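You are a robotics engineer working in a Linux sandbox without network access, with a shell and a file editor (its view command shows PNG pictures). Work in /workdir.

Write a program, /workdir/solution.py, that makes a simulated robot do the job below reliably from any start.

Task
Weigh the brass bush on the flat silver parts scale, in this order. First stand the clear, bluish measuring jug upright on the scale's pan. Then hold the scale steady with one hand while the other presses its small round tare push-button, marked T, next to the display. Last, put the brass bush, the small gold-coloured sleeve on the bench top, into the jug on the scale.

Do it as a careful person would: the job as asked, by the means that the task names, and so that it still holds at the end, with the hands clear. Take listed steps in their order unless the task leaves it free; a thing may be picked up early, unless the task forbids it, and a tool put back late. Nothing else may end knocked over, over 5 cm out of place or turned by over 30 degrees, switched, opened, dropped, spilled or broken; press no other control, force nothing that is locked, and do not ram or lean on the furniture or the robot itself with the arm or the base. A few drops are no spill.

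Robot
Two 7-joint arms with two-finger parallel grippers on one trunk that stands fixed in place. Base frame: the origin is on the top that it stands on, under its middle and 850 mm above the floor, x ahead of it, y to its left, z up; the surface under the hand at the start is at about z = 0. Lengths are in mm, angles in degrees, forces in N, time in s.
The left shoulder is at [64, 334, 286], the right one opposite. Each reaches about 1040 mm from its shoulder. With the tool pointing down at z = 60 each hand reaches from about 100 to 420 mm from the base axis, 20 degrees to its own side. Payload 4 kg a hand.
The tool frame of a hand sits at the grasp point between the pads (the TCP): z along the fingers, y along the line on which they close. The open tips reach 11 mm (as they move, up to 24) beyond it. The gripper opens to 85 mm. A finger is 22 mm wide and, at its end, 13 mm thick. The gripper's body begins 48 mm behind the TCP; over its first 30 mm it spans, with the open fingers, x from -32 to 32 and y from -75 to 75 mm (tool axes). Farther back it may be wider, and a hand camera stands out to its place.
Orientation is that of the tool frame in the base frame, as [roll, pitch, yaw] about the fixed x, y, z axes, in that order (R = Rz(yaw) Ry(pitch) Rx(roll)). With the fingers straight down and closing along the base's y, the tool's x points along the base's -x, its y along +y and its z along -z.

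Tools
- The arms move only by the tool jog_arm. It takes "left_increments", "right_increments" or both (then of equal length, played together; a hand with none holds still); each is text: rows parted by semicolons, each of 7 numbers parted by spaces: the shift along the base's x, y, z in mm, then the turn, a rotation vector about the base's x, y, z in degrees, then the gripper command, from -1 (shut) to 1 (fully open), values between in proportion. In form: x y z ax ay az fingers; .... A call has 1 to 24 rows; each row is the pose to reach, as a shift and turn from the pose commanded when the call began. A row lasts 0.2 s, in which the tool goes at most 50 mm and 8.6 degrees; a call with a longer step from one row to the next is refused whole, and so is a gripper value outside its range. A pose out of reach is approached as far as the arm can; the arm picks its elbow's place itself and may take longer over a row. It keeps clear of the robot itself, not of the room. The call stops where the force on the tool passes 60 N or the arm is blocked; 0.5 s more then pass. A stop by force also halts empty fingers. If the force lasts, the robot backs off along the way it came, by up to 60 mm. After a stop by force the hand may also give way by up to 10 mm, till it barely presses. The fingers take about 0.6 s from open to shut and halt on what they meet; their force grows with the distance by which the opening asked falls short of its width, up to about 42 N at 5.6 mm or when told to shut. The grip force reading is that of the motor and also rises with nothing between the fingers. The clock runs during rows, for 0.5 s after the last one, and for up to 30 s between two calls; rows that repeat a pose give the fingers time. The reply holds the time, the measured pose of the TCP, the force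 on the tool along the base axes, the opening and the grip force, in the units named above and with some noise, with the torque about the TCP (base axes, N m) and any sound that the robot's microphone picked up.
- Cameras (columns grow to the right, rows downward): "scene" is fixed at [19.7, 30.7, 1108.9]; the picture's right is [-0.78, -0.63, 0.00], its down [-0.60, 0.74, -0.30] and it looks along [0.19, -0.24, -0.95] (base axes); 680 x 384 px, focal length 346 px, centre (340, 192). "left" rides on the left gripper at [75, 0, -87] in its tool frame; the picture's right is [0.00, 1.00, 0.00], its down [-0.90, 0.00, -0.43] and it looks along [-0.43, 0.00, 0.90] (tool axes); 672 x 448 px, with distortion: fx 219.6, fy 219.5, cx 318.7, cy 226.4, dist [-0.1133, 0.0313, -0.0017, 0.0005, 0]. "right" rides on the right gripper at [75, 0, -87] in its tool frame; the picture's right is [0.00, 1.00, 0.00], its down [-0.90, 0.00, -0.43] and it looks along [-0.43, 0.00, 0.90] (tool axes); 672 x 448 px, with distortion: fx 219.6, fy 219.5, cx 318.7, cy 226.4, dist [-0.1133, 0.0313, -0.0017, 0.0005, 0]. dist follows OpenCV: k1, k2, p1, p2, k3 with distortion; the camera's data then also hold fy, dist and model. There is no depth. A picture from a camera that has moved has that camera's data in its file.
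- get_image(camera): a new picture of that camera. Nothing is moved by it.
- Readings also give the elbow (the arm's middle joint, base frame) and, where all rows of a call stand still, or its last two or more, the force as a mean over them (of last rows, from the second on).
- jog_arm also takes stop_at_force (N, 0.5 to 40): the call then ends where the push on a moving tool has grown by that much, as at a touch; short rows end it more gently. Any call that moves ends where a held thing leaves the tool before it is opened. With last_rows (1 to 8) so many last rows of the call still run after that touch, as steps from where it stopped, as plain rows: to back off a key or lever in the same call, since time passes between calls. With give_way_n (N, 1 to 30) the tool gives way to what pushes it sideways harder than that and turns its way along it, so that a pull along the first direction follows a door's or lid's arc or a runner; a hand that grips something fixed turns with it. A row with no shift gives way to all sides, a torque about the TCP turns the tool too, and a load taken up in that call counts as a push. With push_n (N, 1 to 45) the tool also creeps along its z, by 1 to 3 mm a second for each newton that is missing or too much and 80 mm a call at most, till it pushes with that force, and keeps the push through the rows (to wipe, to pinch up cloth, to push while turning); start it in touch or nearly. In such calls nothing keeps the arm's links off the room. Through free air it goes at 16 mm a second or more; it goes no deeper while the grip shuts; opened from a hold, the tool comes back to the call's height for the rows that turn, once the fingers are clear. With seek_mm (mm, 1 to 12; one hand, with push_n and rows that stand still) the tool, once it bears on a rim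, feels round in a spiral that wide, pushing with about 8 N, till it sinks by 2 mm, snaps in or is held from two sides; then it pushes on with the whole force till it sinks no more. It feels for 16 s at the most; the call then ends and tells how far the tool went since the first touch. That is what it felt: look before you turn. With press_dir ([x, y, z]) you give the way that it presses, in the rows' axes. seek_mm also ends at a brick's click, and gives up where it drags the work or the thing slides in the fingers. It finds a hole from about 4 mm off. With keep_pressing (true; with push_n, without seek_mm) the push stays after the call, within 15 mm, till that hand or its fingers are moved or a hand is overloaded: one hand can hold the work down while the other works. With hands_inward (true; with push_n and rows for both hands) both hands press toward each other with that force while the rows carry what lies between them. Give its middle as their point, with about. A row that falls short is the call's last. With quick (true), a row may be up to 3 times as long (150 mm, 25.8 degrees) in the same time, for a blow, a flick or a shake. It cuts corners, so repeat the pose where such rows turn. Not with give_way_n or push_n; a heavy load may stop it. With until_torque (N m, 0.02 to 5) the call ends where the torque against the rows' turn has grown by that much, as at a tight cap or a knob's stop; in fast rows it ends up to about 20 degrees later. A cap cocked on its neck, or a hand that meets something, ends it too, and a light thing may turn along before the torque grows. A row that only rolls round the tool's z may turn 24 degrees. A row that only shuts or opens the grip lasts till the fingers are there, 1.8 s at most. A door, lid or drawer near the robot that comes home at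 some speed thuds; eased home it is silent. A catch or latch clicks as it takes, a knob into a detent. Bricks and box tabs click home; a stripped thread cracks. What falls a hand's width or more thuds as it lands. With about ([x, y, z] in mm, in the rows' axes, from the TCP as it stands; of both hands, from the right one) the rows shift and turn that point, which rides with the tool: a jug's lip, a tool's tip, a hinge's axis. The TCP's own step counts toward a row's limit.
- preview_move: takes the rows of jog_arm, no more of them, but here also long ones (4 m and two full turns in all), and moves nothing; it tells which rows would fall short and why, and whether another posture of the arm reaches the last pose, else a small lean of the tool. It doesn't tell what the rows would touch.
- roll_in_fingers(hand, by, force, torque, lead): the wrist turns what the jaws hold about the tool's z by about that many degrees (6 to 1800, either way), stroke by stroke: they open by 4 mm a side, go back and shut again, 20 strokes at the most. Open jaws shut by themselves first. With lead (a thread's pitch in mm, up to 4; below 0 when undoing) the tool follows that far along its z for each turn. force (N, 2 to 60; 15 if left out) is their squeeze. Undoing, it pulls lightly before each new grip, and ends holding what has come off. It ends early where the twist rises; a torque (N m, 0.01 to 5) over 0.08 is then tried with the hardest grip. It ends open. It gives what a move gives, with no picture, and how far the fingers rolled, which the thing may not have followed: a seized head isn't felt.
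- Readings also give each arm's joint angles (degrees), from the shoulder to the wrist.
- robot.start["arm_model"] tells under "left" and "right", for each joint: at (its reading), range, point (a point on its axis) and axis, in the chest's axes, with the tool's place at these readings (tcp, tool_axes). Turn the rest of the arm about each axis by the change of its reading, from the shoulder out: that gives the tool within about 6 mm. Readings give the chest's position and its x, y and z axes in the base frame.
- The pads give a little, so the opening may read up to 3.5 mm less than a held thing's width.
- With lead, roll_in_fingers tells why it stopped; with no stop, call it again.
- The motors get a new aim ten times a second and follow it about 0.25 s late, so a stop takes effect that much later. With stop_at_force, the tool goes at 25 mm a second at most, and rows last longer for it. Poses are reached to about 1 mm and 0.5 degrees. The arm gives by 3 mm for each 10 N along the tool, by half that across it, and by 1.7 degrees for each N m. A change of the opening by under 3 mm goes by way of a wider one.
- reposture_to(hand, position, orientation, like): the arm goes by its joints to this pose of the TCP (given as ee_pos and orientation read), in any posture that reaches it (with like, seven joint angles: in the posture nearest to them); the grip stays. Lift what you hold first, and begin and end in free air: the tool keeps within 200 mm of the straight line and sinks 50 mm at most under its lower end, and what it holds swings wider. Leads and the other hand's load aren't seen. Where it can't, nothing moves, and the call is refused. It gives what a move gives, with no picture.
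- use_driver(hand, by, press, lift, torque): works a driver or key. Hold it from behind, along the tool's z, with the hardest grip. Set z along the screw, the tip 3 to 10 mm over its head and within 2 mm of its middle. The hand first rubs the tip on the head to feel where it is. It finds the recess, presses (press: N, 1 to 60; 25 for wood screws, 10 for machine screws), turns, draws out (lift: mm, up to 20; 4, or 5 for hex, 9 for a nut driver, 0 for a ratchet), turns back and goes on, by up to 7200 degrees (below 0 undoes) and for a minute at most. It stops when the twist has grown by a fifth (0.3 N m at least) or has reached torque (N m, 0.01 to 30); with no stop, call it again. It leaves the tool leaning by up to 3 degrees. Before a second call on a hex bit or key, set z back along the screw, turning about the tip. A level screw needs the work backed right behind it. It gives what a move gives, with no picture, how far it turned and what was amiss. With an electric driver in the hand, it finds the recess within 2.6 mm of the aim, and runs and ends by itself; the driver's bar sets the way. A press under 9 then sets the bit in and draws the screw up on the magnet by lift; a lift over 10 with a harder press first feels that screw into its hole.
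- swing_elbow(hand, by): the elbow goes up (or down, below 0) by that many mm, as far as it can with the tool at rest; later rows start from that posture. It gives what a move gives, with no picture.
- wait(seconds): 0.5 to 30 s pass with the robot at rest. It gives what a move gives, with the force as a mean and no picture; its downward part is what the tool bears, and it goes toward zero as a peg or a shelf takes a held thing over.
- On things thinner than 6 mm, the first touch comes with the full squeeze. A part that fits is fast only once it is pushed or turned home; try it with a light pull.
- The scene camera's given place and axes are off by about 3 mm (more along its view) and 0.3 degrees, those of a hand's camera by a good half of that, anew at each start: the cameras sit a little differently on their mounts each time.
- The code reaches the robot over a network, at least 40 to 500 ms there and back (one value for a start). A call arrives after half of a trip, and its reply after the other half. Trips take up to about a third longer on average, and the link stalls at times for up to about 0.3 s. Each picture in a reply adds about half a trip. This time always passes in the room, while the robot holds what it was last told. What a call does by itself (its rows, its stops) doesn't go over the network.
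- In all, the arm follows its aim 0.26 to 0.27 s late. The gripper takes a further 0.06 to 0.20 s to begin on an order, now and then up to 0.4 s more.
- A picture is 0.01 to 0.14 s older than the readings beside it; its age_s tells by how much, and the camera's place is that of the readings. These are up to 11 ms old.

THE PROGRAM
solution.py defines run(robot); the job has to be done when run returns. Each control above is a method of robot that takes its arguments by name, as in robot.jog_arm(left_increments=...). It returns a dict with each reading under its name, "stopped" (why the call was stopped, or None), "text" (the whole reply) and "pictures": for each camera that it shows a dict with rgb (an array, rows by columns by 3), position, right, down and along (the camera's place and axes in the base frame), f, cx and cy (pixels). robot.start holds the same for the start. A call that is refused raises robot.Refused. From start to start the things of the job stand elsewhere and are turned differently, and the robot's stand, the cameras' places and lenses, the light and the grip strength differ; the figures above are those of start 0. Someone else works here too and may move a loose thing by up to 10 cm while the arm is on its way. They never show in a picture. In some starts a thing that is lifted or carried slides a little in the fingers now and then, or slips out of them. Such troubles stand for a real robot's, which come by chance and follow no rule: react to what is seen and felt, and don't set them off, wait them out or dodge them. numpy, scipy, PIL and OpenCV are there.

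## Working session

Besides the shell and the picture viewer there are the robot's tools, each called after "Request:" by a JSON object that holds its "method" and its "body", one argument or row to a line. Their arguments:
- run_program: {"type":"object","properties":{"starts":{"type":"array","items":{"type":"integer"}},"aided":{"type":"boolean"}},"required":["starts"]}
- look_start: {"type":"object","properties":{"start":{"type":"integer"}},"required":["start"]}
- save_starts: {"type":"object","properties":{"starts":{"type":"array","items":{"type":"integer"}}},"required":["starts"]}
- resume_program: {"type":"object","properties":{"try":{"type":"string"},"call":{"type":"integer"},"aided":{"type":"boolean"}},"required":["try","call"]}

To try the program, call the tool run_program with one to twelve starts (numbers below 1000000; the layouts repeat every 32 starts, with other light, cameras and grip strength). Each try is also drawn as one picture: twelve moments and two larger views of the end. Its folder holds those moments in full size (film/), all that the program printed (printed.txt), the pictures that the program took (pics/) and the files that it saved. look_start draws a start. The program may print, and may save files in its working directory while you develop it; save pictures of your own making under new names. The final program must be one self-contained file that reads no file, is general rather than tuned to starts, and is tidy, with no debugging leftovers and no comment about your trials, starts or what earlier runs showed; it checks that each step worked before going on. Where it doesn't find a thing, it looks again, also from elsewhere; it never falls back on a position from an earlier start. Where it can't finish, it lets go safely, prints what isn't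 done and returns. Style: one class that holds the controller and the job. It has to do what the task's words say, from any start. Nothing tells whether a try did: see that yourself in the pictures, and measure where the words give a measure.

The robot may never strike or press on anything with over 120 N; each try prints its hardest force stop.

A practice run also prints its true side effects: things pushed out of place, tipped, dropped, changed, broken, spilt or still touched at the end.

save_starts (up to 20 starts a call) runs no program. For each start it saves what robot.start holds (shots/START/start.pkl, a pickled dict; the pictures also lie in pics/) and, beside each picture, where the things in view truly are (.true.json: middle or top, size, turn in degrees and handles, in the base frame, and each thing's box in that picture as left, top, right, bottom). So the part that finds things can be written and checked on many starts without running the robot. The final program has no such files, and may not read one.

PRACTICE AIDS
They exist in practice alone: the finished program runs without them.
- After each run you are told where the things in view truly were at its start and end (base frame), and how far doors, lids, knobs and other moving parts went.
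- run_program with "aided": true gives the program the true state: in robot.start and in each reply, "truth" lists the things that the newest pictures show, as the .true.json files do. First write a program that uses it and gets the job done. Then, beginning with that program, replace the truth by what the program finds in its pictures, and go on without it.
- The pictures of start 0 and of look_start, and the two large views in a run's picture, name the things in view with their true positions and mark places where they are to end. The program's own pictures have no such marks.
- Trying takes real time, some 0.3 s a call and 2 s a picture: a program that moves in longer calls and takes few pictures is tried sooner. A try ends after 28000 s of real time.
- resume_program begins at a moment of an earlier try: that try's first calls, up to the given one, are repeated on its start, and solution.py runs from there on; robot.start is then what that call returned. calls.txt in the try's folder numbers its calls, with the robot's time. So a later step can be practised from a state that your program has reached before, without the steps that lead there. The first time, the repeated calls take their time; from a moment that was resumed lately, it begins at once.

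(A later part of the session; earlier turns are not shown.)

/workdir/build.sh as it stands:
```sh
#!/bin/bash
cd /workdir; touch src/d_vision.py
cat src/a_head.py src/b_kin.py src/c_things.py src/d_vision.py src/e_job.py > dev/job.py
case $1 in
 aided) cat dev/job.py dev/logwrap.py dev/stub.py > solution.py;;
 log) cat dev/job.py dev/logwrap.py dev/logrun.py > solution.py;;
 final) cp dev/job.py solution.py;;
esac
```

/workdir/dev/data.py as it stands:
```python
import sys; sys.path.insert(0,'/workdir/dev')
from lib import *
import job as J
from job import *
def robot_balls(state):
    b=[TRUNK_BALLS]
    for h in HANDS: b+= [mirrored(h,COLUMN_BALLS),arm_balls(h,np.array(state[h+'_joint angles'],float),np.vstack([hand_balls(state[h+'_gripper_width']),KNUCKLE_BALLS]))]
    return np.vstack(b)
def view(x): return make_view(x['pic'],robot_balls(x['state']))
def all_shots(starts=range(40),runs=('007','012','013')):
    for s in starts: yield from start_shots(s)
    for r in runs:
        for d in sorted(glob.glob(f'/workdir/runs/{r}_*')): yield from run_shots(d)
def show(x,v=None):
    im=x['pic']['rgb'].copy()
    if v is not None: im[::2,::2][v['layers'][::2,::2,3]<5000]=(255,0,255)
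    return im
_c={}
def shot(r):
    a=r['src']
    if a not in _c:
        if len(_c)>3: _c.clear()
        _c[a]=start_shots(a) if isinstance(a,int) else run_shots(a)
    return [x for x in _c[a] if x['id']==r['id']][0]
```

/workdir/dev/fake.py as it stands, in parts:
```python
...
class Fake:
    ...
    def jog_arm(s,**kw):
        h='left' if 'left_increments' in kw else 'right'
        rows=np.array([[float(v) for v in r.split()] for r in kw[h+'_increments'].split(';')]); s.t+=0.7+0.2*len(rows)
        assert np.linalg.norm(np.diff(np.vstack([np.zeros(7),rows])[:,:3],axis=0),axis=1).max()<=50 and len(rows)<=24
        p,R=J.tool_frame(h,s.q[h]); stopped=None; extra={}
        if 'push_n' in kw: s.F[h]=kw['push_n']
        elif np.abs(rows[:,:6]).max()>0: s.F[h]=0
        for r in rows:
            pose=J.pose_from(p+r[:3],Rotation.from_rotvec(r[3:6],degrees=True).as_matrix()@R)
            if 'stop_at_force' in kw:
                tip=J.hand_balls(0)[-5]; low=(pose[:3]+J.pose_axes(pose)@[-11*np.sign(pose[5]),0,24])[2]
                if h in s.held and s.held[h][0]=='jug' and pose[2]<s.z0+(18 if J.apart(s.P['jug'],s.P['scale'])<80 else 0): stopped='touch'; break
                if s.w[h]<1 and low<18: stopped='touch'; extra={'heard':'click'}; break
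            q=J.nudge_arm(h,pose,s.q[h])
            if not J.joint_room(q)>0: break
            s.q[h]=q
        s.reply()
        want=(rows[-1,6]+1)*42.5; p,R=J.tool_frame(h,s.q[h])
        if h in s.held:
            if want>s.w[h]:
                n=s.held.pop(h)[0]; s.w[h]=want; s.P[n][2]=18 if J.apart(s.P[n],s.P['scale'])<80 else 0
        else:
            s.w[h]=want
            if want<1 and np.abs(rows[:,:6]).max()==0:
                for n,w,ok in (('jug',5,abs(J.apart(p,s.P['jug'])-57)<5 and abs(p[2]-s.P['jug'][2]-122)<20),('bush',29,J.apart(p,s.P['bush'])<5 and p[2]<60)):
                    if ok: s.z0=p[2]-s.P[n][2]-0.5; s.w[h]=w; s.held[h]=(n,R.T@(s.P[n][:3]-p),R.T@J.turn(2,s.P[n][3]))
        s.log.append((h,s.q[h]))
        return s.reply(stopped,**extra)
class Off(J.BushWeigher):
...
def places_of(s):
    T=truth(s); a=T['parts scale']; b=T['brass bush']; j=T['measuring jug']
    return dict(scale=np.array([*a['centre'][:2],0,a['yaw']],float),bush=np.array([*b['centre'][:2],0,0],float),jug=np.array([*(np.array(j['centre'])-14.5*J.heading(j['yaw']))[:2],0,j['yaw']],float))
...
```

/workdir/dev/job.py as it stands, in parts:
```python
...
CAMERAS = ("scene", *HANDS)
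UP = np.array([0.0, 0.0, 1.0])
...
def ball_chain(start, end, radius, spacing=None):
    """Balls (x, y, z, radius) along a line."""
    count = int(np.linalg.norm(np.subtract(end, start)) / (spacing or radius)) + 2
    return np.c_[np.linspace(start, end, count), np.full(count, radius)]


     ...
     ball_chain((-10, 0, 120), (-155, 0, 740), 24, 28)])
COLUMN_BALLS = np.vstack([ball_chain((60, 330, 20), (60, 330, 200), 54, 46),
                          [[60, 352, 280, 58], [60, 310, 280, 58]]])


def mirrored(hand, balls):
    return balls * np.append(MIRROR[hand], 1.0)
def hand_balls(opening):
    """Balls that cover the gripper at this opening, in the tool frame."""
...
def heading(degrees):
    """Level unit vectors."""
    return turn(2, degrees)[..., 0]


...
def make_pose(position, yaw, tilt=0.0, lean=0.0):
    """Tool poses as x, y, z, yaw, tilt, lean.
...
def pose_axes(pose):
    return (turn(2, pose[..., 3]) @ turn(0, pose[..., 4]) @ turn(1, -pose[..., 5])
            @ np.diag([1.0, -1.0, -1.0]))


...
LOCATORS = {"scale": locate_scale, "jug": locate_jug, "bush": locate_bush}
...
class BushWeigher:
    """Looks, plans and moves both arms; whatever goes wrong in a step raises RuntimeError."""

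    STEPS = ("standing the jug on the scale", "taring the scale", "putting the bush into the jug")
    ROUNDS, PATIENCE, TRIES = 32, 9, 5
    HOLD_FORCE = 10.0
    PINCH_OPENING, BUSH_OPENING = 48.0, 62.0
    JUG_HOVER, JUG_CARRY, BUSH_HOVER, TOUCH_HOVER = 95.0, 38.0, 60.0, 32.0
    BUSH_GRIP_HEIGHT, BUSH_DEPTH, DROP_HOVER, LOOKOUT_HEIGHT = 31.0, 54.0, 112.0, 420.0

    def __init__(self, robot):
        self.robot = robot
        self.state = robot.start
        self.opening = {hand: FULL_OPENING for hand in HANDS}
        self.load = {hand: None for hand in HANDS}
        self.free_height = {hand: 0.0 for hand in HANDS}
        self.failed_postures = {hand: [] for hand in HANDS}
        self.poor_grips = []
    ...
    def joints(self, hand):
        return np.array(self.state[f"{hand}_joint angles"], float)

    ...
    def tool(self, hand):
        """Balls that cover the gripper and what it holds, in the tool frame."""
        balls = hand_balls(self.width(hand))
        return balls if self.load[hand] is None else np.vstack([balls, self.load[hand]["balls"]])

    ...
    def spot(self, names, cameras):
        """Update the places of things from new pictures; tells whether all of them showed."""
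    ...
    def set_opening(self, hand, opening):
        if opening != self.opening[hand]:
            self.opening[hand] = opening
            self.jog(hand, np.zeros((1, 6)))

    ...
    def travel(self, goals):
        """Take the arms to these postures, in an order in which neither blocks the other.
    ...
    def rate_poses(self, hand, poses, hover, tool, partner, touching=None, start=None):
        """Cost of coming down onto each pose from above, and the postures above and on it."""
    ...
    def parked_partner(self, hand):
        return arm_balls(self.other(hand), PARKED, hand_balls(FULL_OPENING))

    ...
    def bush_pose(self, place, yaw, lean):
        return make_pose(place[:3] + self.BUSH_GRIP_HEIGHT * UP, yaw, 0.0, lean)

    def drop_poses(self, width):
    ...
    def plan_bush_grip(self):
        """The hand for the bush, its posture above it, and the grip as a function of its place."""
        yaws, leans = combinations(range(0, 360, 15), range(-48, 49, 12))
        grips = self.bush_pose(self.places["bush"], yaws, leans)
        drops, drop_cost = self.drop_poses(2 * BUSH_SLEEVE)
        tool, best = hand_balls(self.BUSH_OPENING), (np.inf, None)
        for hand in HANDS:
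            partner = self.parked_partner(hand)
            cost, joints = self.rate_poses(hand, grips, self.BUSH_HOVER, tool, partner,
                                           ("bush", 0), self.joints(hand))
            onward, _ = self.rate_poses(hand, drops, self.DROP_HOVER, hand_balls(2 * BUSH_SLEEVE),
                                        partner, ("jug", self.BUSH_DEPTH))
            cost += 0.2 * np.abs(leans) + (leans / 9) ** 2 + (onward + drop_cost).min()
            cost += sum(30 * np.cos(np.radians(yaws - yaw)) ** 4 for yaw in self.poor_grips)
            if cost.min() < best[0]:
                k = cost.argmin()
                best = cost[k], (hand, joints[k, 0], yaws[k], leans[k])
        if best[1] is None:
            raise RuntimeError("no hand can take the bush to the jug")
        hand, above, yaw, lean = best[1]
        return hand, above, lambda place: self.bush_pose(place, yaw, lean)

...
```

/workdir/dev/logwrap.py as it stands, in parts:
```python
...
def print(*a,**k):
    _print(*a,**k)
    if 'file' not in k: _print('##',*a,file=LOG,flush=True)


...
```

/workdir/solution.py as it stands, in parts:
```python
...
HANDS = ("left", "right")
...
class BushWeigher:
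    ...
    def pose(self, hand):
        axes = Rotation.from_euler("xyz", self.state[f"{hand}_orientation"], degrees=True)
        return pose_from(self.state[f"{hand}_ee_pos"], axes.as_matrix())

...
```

```bash
cd /workdir && export OMP_NUM_THREADS=1 OPENBLAS_NUM_THREADS=1 && python3 - <<'E'
p='src/b_kin.py'; s=open(p).read()
old='''COLUMN_BALLS = np.vstack([ball_chain((60, 330, 20), (60, 330, 200), 54, 46),
                          [[60, 352, 280, 58], [60, 310, 280, 58]]])
'''
new='''COLUMN_BALLS = np.vstack(
    [ball_chain((60, 330, 12), (60, 330, 132), 48, 31),
     [[48, 330, 20, 46], [48, 330, 65, 46], [60, 330, 162, 52], [60, 330, 200, 54],
      [60, 352, 280, 58], [60, 310, 280, 58]]])
'''
assert old in s; open(p,'w').write(s.replace(old,new))
p='src/e_job.py'; s=open(p).read()
old='''        return make_pose(place[:3] + self.BUSH_GRIP_HEIGHT * UP, yaw, 0.0, lean)
'''
new='''        """A leaning hand stays a little behind the bush, which keeps it in the middle of the pads."""
        behind = heading(yaw) * np.sin(np.radians(lean))[..., None] * self.BUSH_SETBACK
        return make_pose(place[:3] + self.BUSH_GRIP_HEIGHT * UP - behind, yaw, 0.0, lean)
'''
assert old in s; s=s.replace(old,new)
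old='''    BUSH_GRIP_HEIGHT, BUSH_DEPTH, DROP_HOVER, LOOKOUT_HEIGHT = 31.0, 54.0, 112.0, 420.0
'''
new='''    BUSH_GRIP_HEIGHT, BUSH_SETBACK, BUSH_DEPTH = 31.0, 11.0, 54.0
    DROP_HOVER, LOOKOUT_HEIGHT = 112.0, 420.0
'''
assert old in s; s=s.replace(old,new)
s=s.replace("range(-48, 49, 12)","range(-48, 61, 12)")
open(p,'w').write(s)
E
sed -i "s/J.apart(p,s.P\['bush'\])<5/J.apart(p,s.P['bush'])<12/" dev/fake.py
./build.sh none && cd dev && python3 -c "
import job as J, numpy as np
print(J.pose_axes(J.make_pose([0,0,0],30.,0.,48.))[:,2], J.heading(30.))" && time timeout 570 python3 fake4.py col,jug 2 v
```

```text
[ 0.6435823   0.37157241 -0.66913061] [0.8660254 0.5       0.       ]
col done 60 of 64 gaps [-37, -21, -4, 16, 29, 31, 40, 40, 41, 50]
3 col [  80. -269.    0.] [-145.  117.] (227, 'orange blank', 'go') Setback: no hand can take the bush to the jug. Setback: no hand can ta 
4 col [  96. -276.    0.] [-90. 190.] (227, 'orange blank', 'go') Setback: no hand can take the bush to the jug. Setback: no hand can ta 
8 col [  41. -271.    0.] [119. -74.] (244, 'tray', 'go') Setback: no hand can take the bush to the jug. Setback: no hand can ta 
17 col [  52. -397.    0.] [-83. 322.] (-21, 'orange blank', 'go') Done.  bush:r 48,12,-6 | c36 | put:r -10,16,112
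19 col [  70. -389.    0.] [-233.  204.] (-4, 'orange blank', 'jog') Done.  bush:r 48,11,-13 | c23 | put:r -10,19,118
25 col [  62. -400.    0.] [168. 120.] (294, 'spray degreaser', 'go') Setback: no hand can take the bush to the jug. Setback: no hand can ta 
26 col [  62. -388.    0.] [-112.  332.] (-37, 'orange blank', 'jog') Done.  bush:r 48,11,-15 | c31 | put:r -0,14,106
jug done 42 of 64 gaps [36, 44, 47, 57, 65, 91, 93, 99, 108, 115]
0 jug [278. -87.  18.] [ 8. 86.] (248, 'orange blank', 'go') Setback: no hand can take the bush to the jug. Setback: no hand can ta 
1 jug [ 161. -652.   18.] [-27.  84.] (294, 'spray degreaser', 'go') Setback: no hand can take the bush to the jug. Setback: no hand can ta 
1 jug [ 168. -549.   18.] [72. 54.] (294, 'spray degreaser', 'go') Setback: no hand can take the bush to the jug. Setback: no hand can ta 
2 jug [ 190. -568.   18.] [37. 83.] (294, 'spray degreaser', 'go') Setback: no hand can take the bush to the jug. Setback: no hand can ta 
4 jug [ 124. -160.   18.] [ -9. 102.] (227, 'orange blank', 'go') Setback: no hand can take the bush to the jug. Setback: no hand can ta 
4 jug [138. -61.  18.] [65. 35.] (227, 'orange blank', 'go') Setback: no hand can take the bush to the jug. Setback: no hand can ta 
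6 jug [343. 350.  18.] [ 7. 99.] (280, 'spray degreaser', 'go') Setback: no hand can take the bush to the jug. Setback: no hand can ta 
6 jug [341. 349.  18.] [ 8. 96.] (280, 'spray degreaser', 'go') Setback: no hand can take the bush to the jug. Setback: no hand can ta 
8 jug [115. -87.  18.] [-66.  -6.] (244, 'tray', 'go') Setback: no hand can take the bush to the jug. Setback: no hand can ta 
9 jug [ 288. -119.   18.] [ 7. 90.] (246, 'tray', 'go') Setback: no hand can take the bush to the jug. Setback: no hand can ta 
11 jug [321. 185.  18.] [28. 94.] (248, 'orange blank', 'go') Setback: no hand can take the bush to the jug. Setback: no hand can ta 
13 jug [295.  30.  18.] [54. 62.] (253, 'orange blank', 'go') Setback: no hand can take the bush to the jug. Setback: no hand can ta 
18 jug [108. -75.  18.] [-4. 94.] (227, 'orange blank', 'go') Setback: no hand can take the bush to the jug. Setback: no hand can ta 
19 jug [ 238. -245.   18.] [-69.  55.] (227, 'orange blank', 'go') Setback: no hand can take the bush to the jug. Setback: no hand can ta 
21 jug [128.  25.  18.] [-74. -23.] (248, 'orange blank', 'go') Setback: no hand can take the bush to the jug. Setback: no hand can ta 
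22 jug [ 287. -432.   18.] [71. 11.] (294, 'spray degreaser', 'go') Setback: no hand can take the bush to the jug. Setback: no hand can ta 
24 jug [161. 172.  18.] [-38. -53.] (248, 'orange blank', 'go') Setback: no hand can take the bush to the jug. Setback: no hand can ta 
25 jug [  84. -546.   18.] [22. 95.] (294, 'spray degreaser', 'go') Setback: no hand can take the bush to the jug. Setback: no hand can ta 
25 jug [ 169. -497.   18.] [73. 11.] (294, 'spray degreaser', 'go') Setback: no hand can take the bush to the jug. Setback: no hand can ta 
26 jug [171. -91.  18.] [59. 66.] (227, 'orange blank', 'go') Setback: no hand can take the bush to the jug. Setback: no hand can ta 
27 jug [ 209. -127.   18.] [57. 60.] (227, 'orange blank', 'go') Setback: no hand can take the bush to the jug. Setback: no hand can ta 
31 jug [152. -56.  18.] [50. 77.] (265, 'orange blank', 'go') Setback: no hand can take the bush to the jug. Setback: no hand can ta 
real	4m16.509s
user	7m57.227s
sys	0m17.107s
```

```bash
cd /workdir && cat > dev/bushonly.py <<'E'


class BushOnly(Logged):
    """Dev only: takes up after a slip of the bush."""
    def __init__(s,robot):
        super().__init__(robot); s.tared=True; s.locators['bush']=locate_handled_bush
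        s.opening={h:0.0 for h in HANDS}
        s.places['bush']=np.append(s.pose('right')[:2],[0,0])
        s.places['scale']=np.array([249.,135,0,-113])
Logged=BushOnly
E
./build.sh log && cat dev/bushonly.py >> solution.py && python3 -c "
import json
print([ (t['name'],t['centre'],t['yaw']) for t in json.load(open('shots/10/pics/000_scene.true.json'))['things'] if 'scale' in t['name']])"
```

```text
Traceback (most recent call last):
  File "<string>", line 3, in <module>
    print([ (t['name'],t['centre'],t['yaw']) for t in json.load(open('shots/10/pics/000_scene.true.json'))['things'] if 'scale' in t['name']])
                       ~^^^^^^^^^^
KeyError: 'centre'
```

```bash
cd /workdir && sed -i "/places\['scale'\]=/d" dev/bushonly.py && ./build.sh log && cat dev/bushonly.py >> solution.py && tail -12 solution.py
```

```text
        r.get_image(camera='scene')
    finally:
        r.save(); np.savez_compressed('clutter.npz',empty=w.empty,filled=w.filled)


class BushOnly(Logged):
    """Dev only: takes up after a slip of the bush."""
    def __init__(s,robot):
        super().__init__(robot); s.tared=True; s.locators['bush']=locate_handled_bush
        s.opening={h:0.0 for h in HANDS}
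        s.places['bush']=np.append(s.pose('right')[:2],[0,0])
Logged=BushOnly
```

Request:
{"method": "resume_program", "body": {
  "try": "048_start3082",
  "call": 89,
  "aided": true
}}

```text
start 3082: the program ran to its end; ended at 392 s after 111 calls; force stops 0; side effects: none; picture: runs/049_start3082/film.png
truly, at the start (base frame, mm): measuring jug middle [244.0, -67.0, 73.0], turned -134.0 degrees; parts scale pan top [267.0, 135.0, 18.0], turned -90.0 degrees; parts scale middle [249.0, 135.0, 9.0], turned -90.0 degrees; parts scale tare button middle [163.0, 80.0, 19.0], slid to -0.0 (shut 0.0, open 2.0); brass bush middle [102.0, 239.0, 16.0], turned -175.0 degrees; jug top [254.0, -56.0, 4.0], turned -134.0 degrees; spray degreaser trigger middle [657.0, 114.0, 225.0], turned to -0.0 degrees (shut 0.0, open 20.0); spray degreaser middle [670.0, 80.0, 135.0], turned -70.0 degrees; rubber stamp middle [530.0, 100.0, 39.0], turned -90.0 degrees; steel parts dish middle [460.0, -120.0, 21.0], turned -90.0 degrees; nut middle [615.0, -92.0, 18.0], turned -121.0 degrees; wing nut middle [634.0, -68.0, 24.0], turned -157.0 degrees; orange blank middle [330.0, 560.0, 69.0], turned 30.0 degrees; red plug gauge middle [540.0, 440.0, 64.0], turned -90.0 degrees; washer middle [622.0, -123.0, 15.0], turned 128.0 degrees; bolt middle [648.0, -98.0, 23.0], turned 90.0 degrees
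truly, at the end (base frame, mm): measuring jug middle [273.0, 125.0, 91.0], turned -63.0 degrees; parts scale pan top [267.0, 135.0, 18.0], turned -90.0 degrees; parts scale middle [249.0, 135.0, 9.0], turned -90.0 degrees; parts scale tare button middle [163.0, 80.0, 19.0], slid to -0.0 (shut 0.0, open 2.0); brass bush middle [122.0, 299.0, 18.0], turned -152.0 degrees; jug top [266.0, 138.0, 22.0], turned -63.0 degrees; orange blank middle [330.0, 560.0, 69.0], turned 30.0 degrees; lid middle [670.0, -470.0, 210.0], turned -90.0 degrees; microfibre cloth middle [342.0, -542.0, 3.0]; green plug gauge middle [520.0, 540.0, 64.0], turned -90.0 degrees; red plug gauge middle [540.0, 440.0, 64.0], turned -90.0 degrees; sponge middle [535.0, -480.0, 16.0]; inspection card middle [430.0, 300.0, 1.0], turned -90.0 degrees; aluminium slug middle [550.0, -600.0, 30.0], turned -90.0 degrees; water bottle middle [670.0, -470.0, 107.0], turned -90.0 degrees
truly, parts that move: parts scale tare button slides from 0 (shut) to 2 (open) mm: -0 at the start, -0 to 1.6 on the way, -0 at the end; spray degreaser trigger turns from 0 (shut) to 20 (open) degrees: -0 at the start, -0 to -0 on the way, -0 at the end
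lookout right scale+jug+bush
Setback: a move was refused: it found no way there; nothing moved.
Setback: a move was refused: it found no way there; nothing moved.
Setback: a move was refused: it found no way there; nothing moved.
Setback: a move was refused: it found no way there; nothing moved.
Setback: a move was refused: it found no way there; nothing moved.
Setback: a move was refused: it found no way there; nothing moved.
Setback: a move was refused: it found no way there; nothing moved.
Setback: the right hand fell short of its aim.
Setback: a move was refused: it found no way there; nothing moved.
Setback: a move was refused: it found no way there; nothing moved.
Not done: putting the bush into the jug.
```

```bash
cd /workdir && cut -c1-260 runs/049_start3082/log.txt
```

```text
1 pic scene
2 pic left
3 pic right
   spot ['scale', 'jug', 'bush'] ['scene', 'left', 'right'] False {'scale': [250, 135, 0, 270], 'bush': [118, 299, 0, 0]} lost ['jug']
4 t180 rep l [346 462 397] q [-17 0 8 90 0 90 -22] dq=8 F [0 0 0] w 0.0  
5 t182 rep r [135 217 329] q [46 31 -61 81 37 66 149] dq=0 F [0 1 1] w 0.0  
6 t184 rep r [297 8 323] q [38 12 -29 93 16 72 131] dq=1 F [-1 0 0] w 0.0  
7 t186 rep r [303 -234 333] q [20 -7 -1 108 0 78 114] dq=1 F [0 0 1] w 0.0  
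## lookout right scale+jug+bush
8 pic right
9 pic scene
   spot ['jug'] ['right', 'scene'] True {'jug': [263, 135, 18, -63]} lost []
10 t190 jog r [303 -233 333] q [20 -6 -1 108 0 78 114] F [0 0 0] w 62.3  
11 t192 rep l [346 462 397] q [-17 0 8 90 0 90 -22] dq=8 F [0 0 0] w 0.0  
12 t198 rep r [349 48 365] q [44 23 -1 68 -12 90 13] dq=1 F [0 1 0] w 62.3  
13 t204 rep r [176 298 311] q [69 52 2 30 -26 101 -86] dq=0 F [0 0 0] w 62.3  
14 pic right
   spot ['jug'] ['right'] False {'jug': [263, 135, 18, -63]} lost []
15 pic scene
16 pic left
   spot ['jug'] ['scene', 'left'] True {'jug': [263, 135, 18, -63]} lost []
   MIND 3 pics, shift 0 yaw 0
17 reposture_to REFUSED it found no way there; nothing moved {'hand': 'right', 'position': [121.82165216368713, 298.14201769242965, 90.99999989080567], 'orientation': [-179.99999999999997, 24.000000000000007, -15.000000000000009], 'like': [72.7659269943527, 55
## Setback: a move was refused: it found no way there; nothing moved.
18 pic scene
19 pic left
20 pic right
   spot ['scale', 'jug', 'bush'] ['scene', 'left', 'right'] True {'scale': [249, 136, 0, 269], 'jug': [263, 135, 18, -63], 'bush': [112, 301, 0, 0]} lost []
21 t215 rep l [346 462 397] q [-17 0 8 90 0 90 -22] dq=8 F [1 0 -1] w 0.0  
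22 pic right
   spot ['jug'] ['right'] False {'jug': [263, 135, 18, -63]} lost []
23 pic scene
24 pic left
   spot ['jug'] ['scene', 'left'] True {'jug': [263, 135, 18, -63]} lost []
   MIND 3 pics, shift 0 yaw 0
25 reposture_to REFUSED it found no way there; nothing moved {'hand': 'right', 'position': [116.21995570922967, 299.53897624143747, 90.99998096014468], 'orientation': [180.0, 24.00000000000002, -15.000000000000021], 'like': [56.87886390276948, 61.8881501689291
## Setback: a move was refused: it found no way there; nothing moved.
26 pic scene
27 pic left
28 pic right
   spot ['scale', 'jug', 'bush'] ['scene', 'left', 'right'] True {'scale': [249, 136, 0, 270], 'jug': [263, 135, 18, -63], 'bush': [111, 300, 0, 0]} lost []
29 t226 rep l [346 462 397] q [-17 0 8 90 0 90 -22] dq=8 F [0 0 0] w 0.0  
30 t228 rep r [188 286 338] q [77 46 22 34 -31 100 -83] dq=2 F [0 0 0] w 62.3  
31 t230 rep r [172 244 311] q [93 46 56 50 -48 102 -70] dq=0 F [0 -1 0] w 62.3  
32 pic right
   spot ['jug'] ['right'] True {'jug': [265, 140, 18, -66]} lost []
   MIND 1 pics, shift 6 yaw 3
33 reposture_to REFUSED it found no way there; nothing moved {'hand': 'right', 'position': [117.54588746856683, 298.62969823987964, 90.99995445284932], 'orientation': [180.0, 36.0, -14.999999999999982], 'like': [85.16826430170866, 62.72462287381404, 39.9456243
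## Setback: a move was refused: it found no way there; nothing moved.
34 pic scene
35 pic left
36 pic right
   spot ['scale', 'jug', 'bush'] ['scene', 'left', 'right'] True {'scale': [250, 137, 0, 270], 'jug': [265, 140, 18, -66], 'bush': [118, 298, 0, 0]} lost []
37 t240 rep l [346 462 397] q [-17 0 8 90 0 90 -22] dq=8 F [0 1 0] w 0.0  
38 t244 rep r [167 246 356] q [76 43 26 42 -42 105 4] dq=1 F [-1 -1 0] w 62.3  
39 t250 rep r [182 303 311] q [59 57 1 32 -48 103 100] dq=0 F [1 1 0] w 62.3  
40 pic right
   spot ['jug'] ['right'] False {'jug': [265, 140, 18, -66]} lost []
41 pic scene
42 pic left
   spot ['jug'] ['scene', 'left'] True {'jug': [265, 140, 18, -66]} lost []
   MIND 3 pics, shift 0 yaw 0
43 reposture_to REFUSED it found no way there; nothing moved {'hand': 'right', 'position': [125.89605145701637, 295.8842606719604, 90.99999932308671], 'orientation': [179.99999999999994, -47.99999999999999, 165.00000000000006], 'like': [62.932929244210264, 63.
## Setback: a move was refused: it found no way there; nothing moved.
44 pic scene
45 pic left
46 pic right
   spot ['scale', 'jug', 'bush'] ['scene', 'left', 'right'] True {'scale': [250, 137, 0, 270], 'jug': [265, 140, 18, -66], 'bush': [115, 297, 0, 0]} lost []
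47 t261 rep l [346 462 397] q [-17 0 8 90 0 90 -22] dq=8 F [0 0 0] w 0.0  
48 pic right
   spot ['jug'] ['right'] False {'jug': [265, 140, 18, -66]} lost []
49 pic scene
50 pic left
   spot ['jug'] ['scene', 'left'] True {'jug': [265, 140, 18, -66]} lost []
   MIND 3 pics, shift 0 yaw 0
51 reposture_to REFUSED it found no way there; nothing moved {'hand': 'right', 'position': [122.89434725950619, 294.88223717848075, 90.99999311700935], 'orientation': [-179.99999999999997, -47.999999999999986, 164.99999999999994], 'like': [47.93189331882469, 6
## Setback: a move was refused: it found no way there; nothing moved.
52 pic scene
53 pic left
54 pic right
   spot ['scale', 'jug', 'bush'] ['scene', 'left', 'right'] True {'scale': [250, 137, 0, 270], 'jug': [265, 140, 18, -66], 'bush': [114, 297, 0, 0]} lost []
55 t272 rep l [346 462 397] q [-17 0 8 90 0 90 -22] dq=8 F [0 0 0] w 0.0  
56 t274 rep r [191 277 342] q [72 47 30 38 -52 104 108] dq=5 F [0 1 2] w 62.3  
57 t276 rep r [179 261 311] q [83 48 47 46 -56 105 110] dq=5 F [0 1 0] w 62.3  
58 t278 rep r [180 316 255] q [74 59 38 35 -66 105 107] dq=6 F [0 0 -1] w 62.3  
59 pic right
   spot ['jug'] ['right'] False {'jug': [265, 140, 18, -66]} lost []
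60 pic scene
61 pic left
   spot ['jug'] ['scene', 'left'] True {'jug': [265, 140, 18, -66]} lost []
   MIND 3 pics, shift 0 yaw 0
62 reposture_to REFUSED it found no way there; nothing moved {'hand': 'right', 'position': [122.39675531060004, 294.68692301807124, 90.99992360365727], 'orientation': [-179.99999999999997, -47.999999999999986, 165.0], 'like': [79.4338305332353, 66.920735833269
## Setback: a move was refused: it found no way there; nothing moved.
63 pic scene
64 pic left
65 pic right
   spot ['scale', 'jug', 'bush'] ['scene', 'left', 'right'] True {'scale': [250, 137, 0, 270], 'jug': [265, 140, 18, -66], 'bush': [122, 298, 0, 0]} lost []
66 t289 jog l [346 462 397] q [-17 0 8 90 0 90 -22] F [0 0 0] w 61.9  
67 t290 rep r [179 315 311] q [70 59 36 23 -67 110 98] dq=1 F [0 0 -1] w 62.3  
68 t293 rep r [517 -84 398] q [22 29 16 57 -33 100 102] dq=1 F [0 0 0] w 62.3  
69 t296 rep r [345 -462 397] q [-17 0 8 90 0 90 108] dq=7 F [-1 0 -1] w 62.3  
70 t302 rep l [281 302 381] q [1 -3 -6 97 0 98 70] dq=5 F [0 0 0] w 61.9  
71 t307 rep l [148 223 311] q [1 16 -33 111 -8 101 160] dq=0 F [0 0 0] w 61.9  
72 pic left
   spot ['jug'] ['left'] False {'jug': [265, 140, 18, -66]} lost []
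73 pic scene
74 pic right
   spot ['jug'] ['scene', 'right'] True {'jug': [265, 140, 18, -66]} lost []
   MIND 3 pics, shift 0 yaw 0
75 reposture_to REFUSED it found no way there; nothing moved {'hand': 'left', 'position': [130.09582924711117, 295.8842580364523, 91.00001003313108], 'orientation': [180.0, -47.999999999999986, 164.99999999999997], 'like': [0.9584925952882347, 42.4862560075114
## Setback: a move was refused: it found no way there; nothing moved.
76 pic scene
77 pic left
78 pic right
   spot ['scale', 'jug', 'bush'] ['scene', 'left', 'right'] True {'scale': [250, 137, 0, 270], 'jug': [265, 140, 18, -66], 'bush': [123, 300, 0, 0]} lost []
79 t319 rep l [346 462 397] q [-30 0 -5 90 0 90 150] dq=4 F [0 0 -1] w 61.9  
80 t322 rep r [648 -520 502] q [8 10 17 83 32 42 64] dq=2 F [0 0 0] w 62.3  
81 t326 rep r [799 -130 643] q [38 21 32 76 64 -6 20] dq=2 F [0 0 0] w 62.3  
82 t329 rep r [510 287 510] q [63 31 40 69 95 -53 -20] dq=2 F [-1 0 -1] w 62.3  
83 t332 rep r [155 218 311] q [90 42 52 61 127 -101 -64] dq=3 F [0 -1 0] w 62.3  
84 t334 rep r [156 298 200] q [75 60 38 53 106 -102 -58] dq=1 F [1 0 -1] w 62.3  
85 pic right
   spot ['jug'] ['right'] False {'jug': [265, 140, 18, -66]} lost []
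86 pic scene
87 pic left
   spot ['jug'] ['scene', 'left'] True {'jug': [265, 140, 18, -66]} lost []
   MIND 3 pics, shift 0 yaw 0
88 t338 rep r [130 298 91] q [77 67 35 61 104 -92 -48] dq=3 F [0 0 0] w 62.3  
89 pic right
   spot ['bush'] ['right'] True {'bush': [116, 297, 0, 0]} lost []
90 t339 jog r [131 298 91] q [77 67 35 61 104 -92 -48] F [0 0 -1] w 62.3  {'right hand out of reach, approached as far as the arm can': "row 1 (row 1: the arm would meet the robot's body; short by 5.0 mm and 0.0 degrees)"}
## Setback: the right hand fell short of its aim.
91 pic scene
92 pic left
93 pic right
   spot ['scale', 'jug', 'bush'] ['scene', 'left', 'right'] True {'scale': [250, 137, 0, 270], 'jug': [265, 140, 18, -66], 'bush': [123, 300, 0, 0]} lost []
94 t348 rep r [170 312 310] q [73 57 40 29 111 -110 -79] dq=1 F [0 0 0] w 62.3  
95 t354 rep r [194 304 366] q [78 48 44 30 124 -105 15] dq=0 F [-1 0 0] w 62.3  
96 t360 rep r [172 255 311] q [91 46 51 47 134 -102 107] dq=2 F [0 0 0] w 62.3  
97 pic right
   spot ['jug'] ['right'] True {'jug': [266, 140, 18, -66]} lost []
   MIND 1 pics, shift 1 yaw 0
98 reposture_to REFUSED it found no way there; nothing moved {'hand': 'right', 'position': [128.94573446297983, 298.0294397076777, 91.00006493102353], 'orientation': [179.99999999999997, 36.0, -15.000000000000034], 'like': [83.8598191496506, 63.12619854157386,
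## Setback: a move was refused: it found no way there; nothing moved.
99 pic scene
100 pic left
101 pic right
   spot ['scale', 'jug', 'bush'] ['scene', 'left', 'right'] True {'scale': [250, 136, 0, 270], 'jug': [266, 140, 18, -66], 'bush': [112, 302, 0, 0]} lost []
102 t371 rep r [498 344 548] q [67 39 54 52 92 -60 57] dq=2 F [0 -1 -1] w 62.3  
103 t375 rep r [816 -90 803] q [44 32 58 57 47 -20 9] dq=3 F [0 0 0] w 62.3  
104 t379 rep r [803 45 672] q [56 39 48 47 21 22 -23] dq=1 F [1 0 0] w 62.3  
105 t382 rep r [589 250 425] q [68 45 39 37 -8 63 -54] dq=0 F [-1 0 0] w 62.3  
106 t384 rep r [173 300 312] q [80 52 26 27 -33 104 -86] dq=4 F [0 0 0] w 62.3  
107 pic right
   spot ['jug'] ['right'] True {'jug': [266, 141, 18, -66]} lost []
   MIND 1 pics, shift 1 yaw 0
108 reposture_to REFUSED it found no way there; nothing moved {'hand': 'right', 'position': [118.24543285157597, 300.1269335923381, 90.9999920993817], 'orientation': [179.99999999999997, 36.0, -15.000000000000009], 'like': [75.77029572636096, 59.18625940159711
## Setback: a move was refused: it found no way there; nothing moved.
109 t389 rep r [503 -102 394] q [28 26 13 58 -17 97 -86] dq=0 F [0 -1 0] w 62.3  
110 t392 rep r [345 -461 397] q [-16 0 10 90 0 90 -86] dq=9 F [0 0 -1] w 62.3  
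## Not done: putting the bush into the jug.
111 pic scene
```

```bash
cd /workdir && cat > dev/probe.py <<'E'


def run(robot):
    w=BushWeigher(robot); w.opening={h:0.0 for h in HANDS}
    w.spot(LOCATORS,CAMERAS); w.places['jug']=np.array([266.,138,18,-63]); w.places.pop('bush',None)
    hand='right'; col=np.array([60.,330,0]); a=-27.
    first=True
    for flip,lean in ((0,0),(0,24),(0,36),(0,48),(0,60),(0,72),(180,-24),(180,-36)):
        yaw=a+180+flip
        start=make_pose(col+150*heading(a)+[0,0,100],yaw,0.,float(lean))
        w.set_opening(hand,62.)
        cost,j=w.rate_poses(hand,start[None],0.,w.tool(hand),w.parked_partner(hand),start=w.joints(hand))
        if not np.isfinite(cost[0]): print(flip,lean,'no posture'); continue
        try: w.travel({hand:j[0,0]})
        except RuntimeError as e: print(flip,lean,e); continue
        for op in (0.,44.,62.):
            w.set_opening(hand,op); out=[]
            for z in (31.,91.):
                here=w.pose(hand)[:3]
                pts=[col+r*heading(a)+[0,0,z] for r in (140,100,50)]
                txt=';'.join(' '.join('%.2f'%v for v in (*(p-here),0,0,0,2*op/85-1)) for p in pts)
                r=robot.preview_move(**{hand+'_increments':txt})
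                if first: print(r); first=False
                out.append(r['text'].replace('\n',' ')[:230])
            print(flip,lean,op,out)
E
cat dev/job.py dev/probe.py > solution.py
```

```text
(no output)
```

Request:
{"method": "resume_program", "body": {
  "try": "048_start3082",
  "call": 89
}}

```text
start 3082: the program ran to its end; ended at 180 s after 4 calls; force stops 0; side effects: none; picture: runs/050_start3082/film.png
truly, at the start (base frame, mm): measuring jug middle [244.0, -67.0, 73.0], turned -134.0 degrees; parts scale pan top [267.0, 135.0, 18.0], turned -90.0 degrees; parts scale middle [249.0, 135.0, 9.0], turned -90.0 degrees; parts scale tare button middle [163.0, 80.0, 19.0], slid to -0.0 (shut 0.0, open 2.0); brass bush middle [102.0, 239.0, 16.0], turned -175.0 degrees; jug top [254.0, -56.0, 4.0], turned -134.0 degrees; spray degreaser trigger middle [657.0, 114.0, 225.0], turned to -0.0 degrees (shut 0.0, open 20.0); spray degreaser middle [670.0, 80.0, 135.0], turned -70.0 degrees; rubber stamp middle [530.0, 100.0, 39.0], turned -90.0 degrees; steel parts dish middle [460.0, -120.0, 21.0], turned -90.0 degrees; nut middle [615.0, -92.0, 18.0], turned -121.0 degrees; wing nut middle [634.0, -68.0, 24.0], turned -157.0 degrees; orange blank middle [330.0, 560.0, 69.0], turned 30.0 degrees; red plug gauge middle [540.0, 440.0, 64.0], turned -90.0 degrees; washer middle [622.0, -123.0, 15.0], turned 128.0 degrees; bolt middle [648.0, -98.0, 23.0], turned 90.0 degrees
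truly, at the end (base frame, mm): measuring jug middle [273.0, 125.0, 91.0], turned -63.0 degrees; parts scale middle [249.0, 135.0, 9.0], turned -90.0 degrees; parts scale tare button middle [163.0, 80.0, 19.0], slid to -0.0 (shut 0.0, open 2.0); brass bush middle [122.0, 299.0, 18.0], turned -152.0 degrees; orange blank middle [330.0, 560.0, 69.0], turned 30.0 degrees; inspection card middle [430.0, 300.0, 1.0], turned -90.0 degrees; green plug gauge middle [520.0, 540.0, 64.0], turned -90.0 degrees; red plug gauge middle [540.0, 440.0, 64.0], turned -90.0 degrees
truly, parts that move: parts scale tare button slides from 0 (shut) to 2 (open) mm: -0 at the start, -0 to -0 on the way, -0 at the end; spray degreaser trigger turns from 0 (shut) to 20 (open) degrees: -0 at the start, -0 to -0 on the way, -0 at the end
0 0 no posture
0 24 no posture
0 36 no posture
0 48 no posture
0 60 no posture
0 72 no posture
180 -24 no posture
180 -36 no posture
```

```bash
cd /workdir/dev && export OMP_NUM_THREADS=1 && cat > t16.py <<'E'
from fake import *
P=places_of(10); r=Fake({h:J.PARKED for h in J.HANDS},P); w=Off(r); w.spot(['jug'],[]); w.places['jug']=np.array([266.,138,18,-63])
col=np.array([60.,330,0])
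for hand in J.HANDS:
  for a in (-27.,0.):
    for flip,lean in ((0,0),(0,24),(0,36),(0,48),(0,60),(0,72),(180,-24),(180,-36)):
        out=[]
        for R,z in ((150,100),(110,100),(110,60)):
            start=J.make_pose(col+R*J.heading(a)+[0,0,z],a+180+flip,0.,float(lean))
            cost,j=w.rate_poses(hand,start[None],0.,J.hand_balls(62),w.parked_partner(hand))
            out.append(cost.round())
        print(hand,a,flip,lean,out)
E
python3 t16.py; cat ../runs/050_start3082/calls.txt | tail -5
```

```text
left -27.0 0 0 [array([inf]), array([inf]), array([inf])]
left -27.0 0 24 [array([inf]), array([inf]), array([inf])]
left -27.0 0 36 [array([inf]), array([29.]), array([inf])]
left -27.0 0 48 [array([inf]), array([inf]), array([inf])]
left -27.0 0 60 [array([inf]), array([inf]), array([inf])]
left -27.0 0 72 [array([inf]), array([inf]), array([inf])]
left -27.0 180 -24 [array([inf]), array([67.]), array([inf])]
left -27.0 180 -36 [array([inf]), array([46.]), array([inf])]
left 0.0 0 0 [array([inf]), array([inf]), array([inf])]
left 0.0 0 24 [array([12.]), array([inf]), array([inf])]
left 0.0 0 36 [array([7.]), array([16.]), array([19.])]
left 0.0 0 48 [array([7.]), array([7.]), array([6.])]
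left 0.0 0 60 [array([7.]), array([7.]), array([7.])]
left 0.0 0 72 [array([6.]), array([6.]), array([13.])]
left 0.0 180 -24 [array([10.]), array([31.]), array([inf])]
left 0.0 180 -36 [array([0.]), array([8.]), array([10.])]
right -27.0 0 0 [array([inf]), array([inf]), array([inf])]
right -27.0 0 24 [array([inf]), array([inf]), array([inf])]
right -27.0 0 36 [array([inf]), array([21.]), array([inf])]
right -27.0 0 48 [array([inf]), array([inf]), array([inf])]
right -27.0 0 60 [array([inf]), array([inf]), array([inf])]
right -27.0 0 72 [array([inf]), array([inf]), array([inf])]
right -27.0 180 -24 [array([inf]), array([37.]), array([29.])]
right -27.0 180 -36 [array([inf]), array([41.]), array([inf])]
right 0.0 0 0 [array([inf]), array([inf]), array([inf])]
right 0.0 0 24 [array([3.]), array([inf]), array([inf])]
right 0.0 0 36 [array([inf]), array([8.]), array([9.])]
right 0.0 0 48 [array([inf]), array([inf]), array([inf])]
right 0.0 0 60 [array([inf]), array([inf]), array([inf])]
right 0.0 0 72 [array([inf]), array([inf]), array([inf])]
right 0.0 180 -24 [array([3.]), array([1.]), array([1.])]
right 0.0 180 -36 [array([inf]), array([2.]), array([2.])]
89 173.3 s reposture_to
90 173.4 s get_image
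91 173.8 s get_image
92 174.2 s get_image
93 179.6 s jog_arm
```

```bash
cd /workdir && sed -i "s/hand='right'; col=np.array(\[60.,330,0\]); a=-27./hand='left'; col=np.array([60.,330,0]); a=0./; s/(0,0),(0,24)/(0,24)/" dev/probe.py && cat dev/job.py dev/probe.py > solution.py
```

```text
(no output)
```

Request:
{"method": "resume_program", "body": {
  "try": "048_start3082",
  "call": 89
}}

```text
start 3082: the program ran to its end; ended at 260 s after 83 calls; force stops 0; side effects: none; picture: runs/051_start3082/film.png
truly, at the start (base frame, mm): measuring jug middle [244.0, -67.0, 73.0], turned -134.0 degrees; parts scale pan top [267.0, 135.0, 18.0], turned -90.0 degrees; parts scale middle [249.0, 135.0, 9.0], turned -90.0 degrees; parts scale tare button middle [163.0, 80.0, 19.0], slid to -0.0 (shut 0.0, open 2.0); brass bush middle [102.0, 239.0, 16.0], turned -175.0 degrees; jug top [254.0, -56.0, 4.0], turned -134.0 degrees; spray degreaser trigger middle [657.0, 114.0, 225.0], turned to -0.0 degrees (shut 0.0, open 20.0); spray degreaser middle [670.0, 80.0, 135.0], turned -70.0 degrees; rubber stamp middle [530.0, 100.0, 39.0], turned -90.0 degrees; steel parts dish middle [460.0, -120.0, 21.0], turned -90.0 degrees; nut middle [615.0, -92.0, 18.0], turned -121.0 degrees; wing nut middle [634.0, -68.0, 24.0], turned -157.0 degrees; orange blank middle [330.0, 560.0, 69.0], turned 30.0 degrees; red plug gauge middle [540.0, 440.0, 64.0], turned -90.0 degrees; washer middle [622.0, -123.0, 15.0], turned 128.0 degrees; bolt middle [648.0, -98.0, 23.0], turned 90.0 degrees
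truly, at the end (base frame, mm): measuring jug middle [273.0, 125.0, 91.0], turned -63.0 degrees; parts scale pan top [267.0, 135.0, 18.0], turned -90.0 degrees; parts scale middle [249.0, 135.0, 9.0], turned -90.0 degrees; parts scale tare button middle [163.0, 80.0, 19.0], slid to -0.0 (shut 0.0, open 2.0); brass bush middle [122.0, 299.0, 18.0], turned -152.0 degrees; jug top [266.0, 138.0, 22.0], turned -63.0 degrees; inspection card middle [430.0, 300.0, 1.0], turned -90.0 degrees; orange blank middle [330.0, 560.0, 69.0], turned 30.0 degrees; thirty millimetre gauge block middle [540.0, 307.0, 5.0], turned -91.0 degrees; fifty millimetre gauge block middle [540.0, 355.0, 5.0], turned -95.0 degrees; twenty millimetre gauge block middle [540.0, 259.0, 5.0], turned -87.0 degrees; ten millimetre gauge block middle [540.0, 211.0, 5.0], turned -83.0 degrees; lid middle [670.0, -470.0, 210.0], turned -90.0 degrees; green plug gauge middle [520.0, 540.0, 64.0], turned -90.0 degrees; rubber stamp middle [530.0, 100.0, 39.0], turned -90.0 degrees; microfibre cloth middle [342.0, -542.0, 3.0]
truly, parts that move: parts scale tare button slides from 0 (shut) to 2 (open) mm: -0 at the start, -0 to -0 on the way, -0 at the end; spray degreaser trigger turns from 0 (shut) to 20 (open) degrees: -0 at the start, -0 to -0 on the way, -0 at the end
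re reaches the last pose from here)"]
0 72 62.0 ["left hand would fall short: row 3 (row 3: the arm would meet the robot's body; short by 21.0 mm and 0.0 degrees; no clear posture reaches the last pose from here)", "left hand would fall short: row 3 (row 3: the arm would meet the robot's body; short by 21.0 mm and 0.0 degrees; no clear posture reaches the last pose from here)"]
180 -24 0.0 ['left hand would fall short: row 2, 3 (row 2: joint 4 at its end (1 is at the shoulder); short by 14.0 mm and 0.0 degrees; no clear posture reaches the last pose from here)', 'left hand would fall short: row 3 (row 3: joint 4 at its end (1 is at the shoulder); short by 47.0 mm and 0.0 degrees; no clear posture reaches the last pose from here)']
180 -24 44.0 ['left hand would fall short: row 2, 3 (row 2: joint 4 at its end (1 is at the shoulder); short by 14.0 mm and 0.0 degrees; no clear posture reaches the last pose from here)', 'left hand would fall short: row 3 (row 3: joint 4 at its end (1 is at the shoulder); short by 47.0 mm and 0.0 degrees; no clear posture reaches the last pose from here)']
180 -24 62.0 ['left hand would fall short: row 2, 3 (row 2: joint 4 at its end (1 is at the shoulder); short by 14.0 mm and 0.0 degrees; no clear posture reaches the last pose from here)', 'left hand would fall short: row 3 (row 3: joint 4 at its end (1 is at the shoulder); short by 47.0 mm and 0.0 degrees; no clear posture reaches the last pose from here)']
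180 -36 0.0 ["left hand would fall short: row 3 (row 3: the arm would meet the robot's body; short by 21.0 mm and 0.0 degrees; no clear posture reaches the last pose from here)", "left hand would fall short: row 3 (row 3: the arm would meet the robot's body; short by 32.0 mm and 0.0 degrees; no clear posture reaches the last pose from here)"]
180 -36 44.0 ["left hand would fall short: row 3 (row 3: the arm would meet the robot's body; short by 18.0 mm and 0.0 degrees; no clear posture reaches the last pose from here)", "left hand would fall short: row 3 (row 3: the arm would meet the robot's body; short by 27.0 mm and 0.0 degrees; no clear posture reaches the last pose from here)"]
180 -36 62.0 ["left hand would fall short: row 3 (row 3: the arm would meet the robot's body; short by 14.0 mm and 0.0 degrees; no clear posture reaches the last pose from here)", "left hand would fall short: row 3 (row 3: the arm would meet the robot's body; short by 21.0 mm and 0.0 degrees; no clear posture reaches the last pose from here)"]
```

```bash
cd /workdir && sed "s/left hand would fall short: //g; s/the arm would meet the robot's body/BODY/g; s/ and 0.0 degrees//g; s/; no clear posture reaches the last pose from here//g" runs/051_start3082/printed.txt | cut -c1-700
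```

```text
{'stopped': None, 'text': 'row 2, 3 (row 2: joint 4 at its end (1 is at the shoulder); short by 9.0 mm)', 'left hand would fall short': 'row 2, 3 (row 2: joint 4 at its end (1 is at the shoulder); short by 9.0 mm)', 'pictures': {}}
0 24 0.0 ['row 2, 3 (row 2: joint 4 at its end (1 is at the shoulder); short by 9.0 mm)', "row 2, 3 (row 2: BODY; short by 4.0 mm)"]
0 24 44.0 ['row 2, 3 (row 2: joint 4 at its end (1 is at the shoulder); short by 9.0 mm)', "row 2, 3 (row 2: BODY; short by 4.0 mm)"]
0 24 62.0 ['row 2, 3 (row 2: joint 4 at its end (1 is at the shoulder); short by 9.0 mm)', "row 2, 3 (row 2: BODY; short by 4.0 mm)"]
0 36 0.0 ["row 3 (row 3: BODY; short by 31.0 mm)", "row 3 (row 3: BODY; short by 32.0 mm)"]
0 36 44.0 ["row 3 (row 3: BODY; short by 31.0 mm)", "row 3 (row 3: BODY; short by 28.0 mm)"]
0 36 62.0 ["row 3 (row 3: BODY; short by 31.0 mm)", "row 3 (row 3: BODY; short by 26.0 mm)"]
0 48 0.0 ["row 3 (row 3: BODY; short by 24.0 mm)", "row 3 (row 3: BODY; short by 35.0 mm)"]
0 48 44.0 ["row 3 (row 3: BODY; short by 20.0 mm)", "row 3 (row 3: BODY; short by 28.0 mm)"]
0 48 62.0 ["row 3 (row 3: BODY; short by 16.0 mm)", "row 3 (row 3: BODY; short by 21.0 mm)"]
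0 60 0.0 ["row 3 (row 3: BODY; short by 30.0 mm)", "row 3 (row 3: BODY; short by 36.0 mm)"]
0 60 44.0 ["row 3 (row 3: BODY; short by 27.0 mm)", "row 3 (row 3: BODY; short by 29.0 mm)"]
0 60 62.0 ["row 3 (row 3: BODY; short by 20.0 mm)", "row 3 (row 3: BODY; short by 22.0 mm)"]
0 72 0.0 ["row 3 (row 3: BODY; short by 35.0 mm)", "row 3 (row 3: BODY; short by 35.0 mm)"]
0 72 44.0 ["row 3 (row 3: BODY; short by 29.0 mm)", "row 3 (row 3: BODY; short by 30.0 mm)"]
0 72 62.0 ["row 3 (row 3: BODY; short by 21.0 mm)", "row 3 (row 3: BODY; short by 21.0 mm)"]
180 -24 0.0 ['row 2, 3 (row 2: joint 4 at its end (1 is at the shoulder); short by 14.0 mm)', 'row 3 (row 3: joint 4 at its end (1 is at the shoulder); short by 47.0 mm)']
180 -24 44.0 ['row 2, 3 (row 2: joint 4 at its end (1 is at the shoulder); short by 14.0 mm)', 'row 3 (row 3: joint 4 at its end (1 is at the shoulder); short by 47.0 mm)']
180 -24 62.0 ['row 2, 3 (row 2: joint 4 at its end (1 is at the shoulder); short by 14.0 mm)', 'row 3 (row 3: joint 4 at its end (1 is at the shoulder); short by 47.0 mm)']
180 -36 0.0 ["row 3 (row 3: BODY; short by 21.0 mm)", "row 3 (row 3: BODY; short by 32.0 mm)"]
180 -36 44.0 ["row 3 (row 3: BODY; short by 18.0 mm)", "row 3 (row 3: BODY; short by 27.0 mm)"]
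180 -36 62.0 ["row 3 (row 3: BODY; short by 14.0 mm)", "row 3 (row 3: BODY; short by 21.0 mm)"]
```

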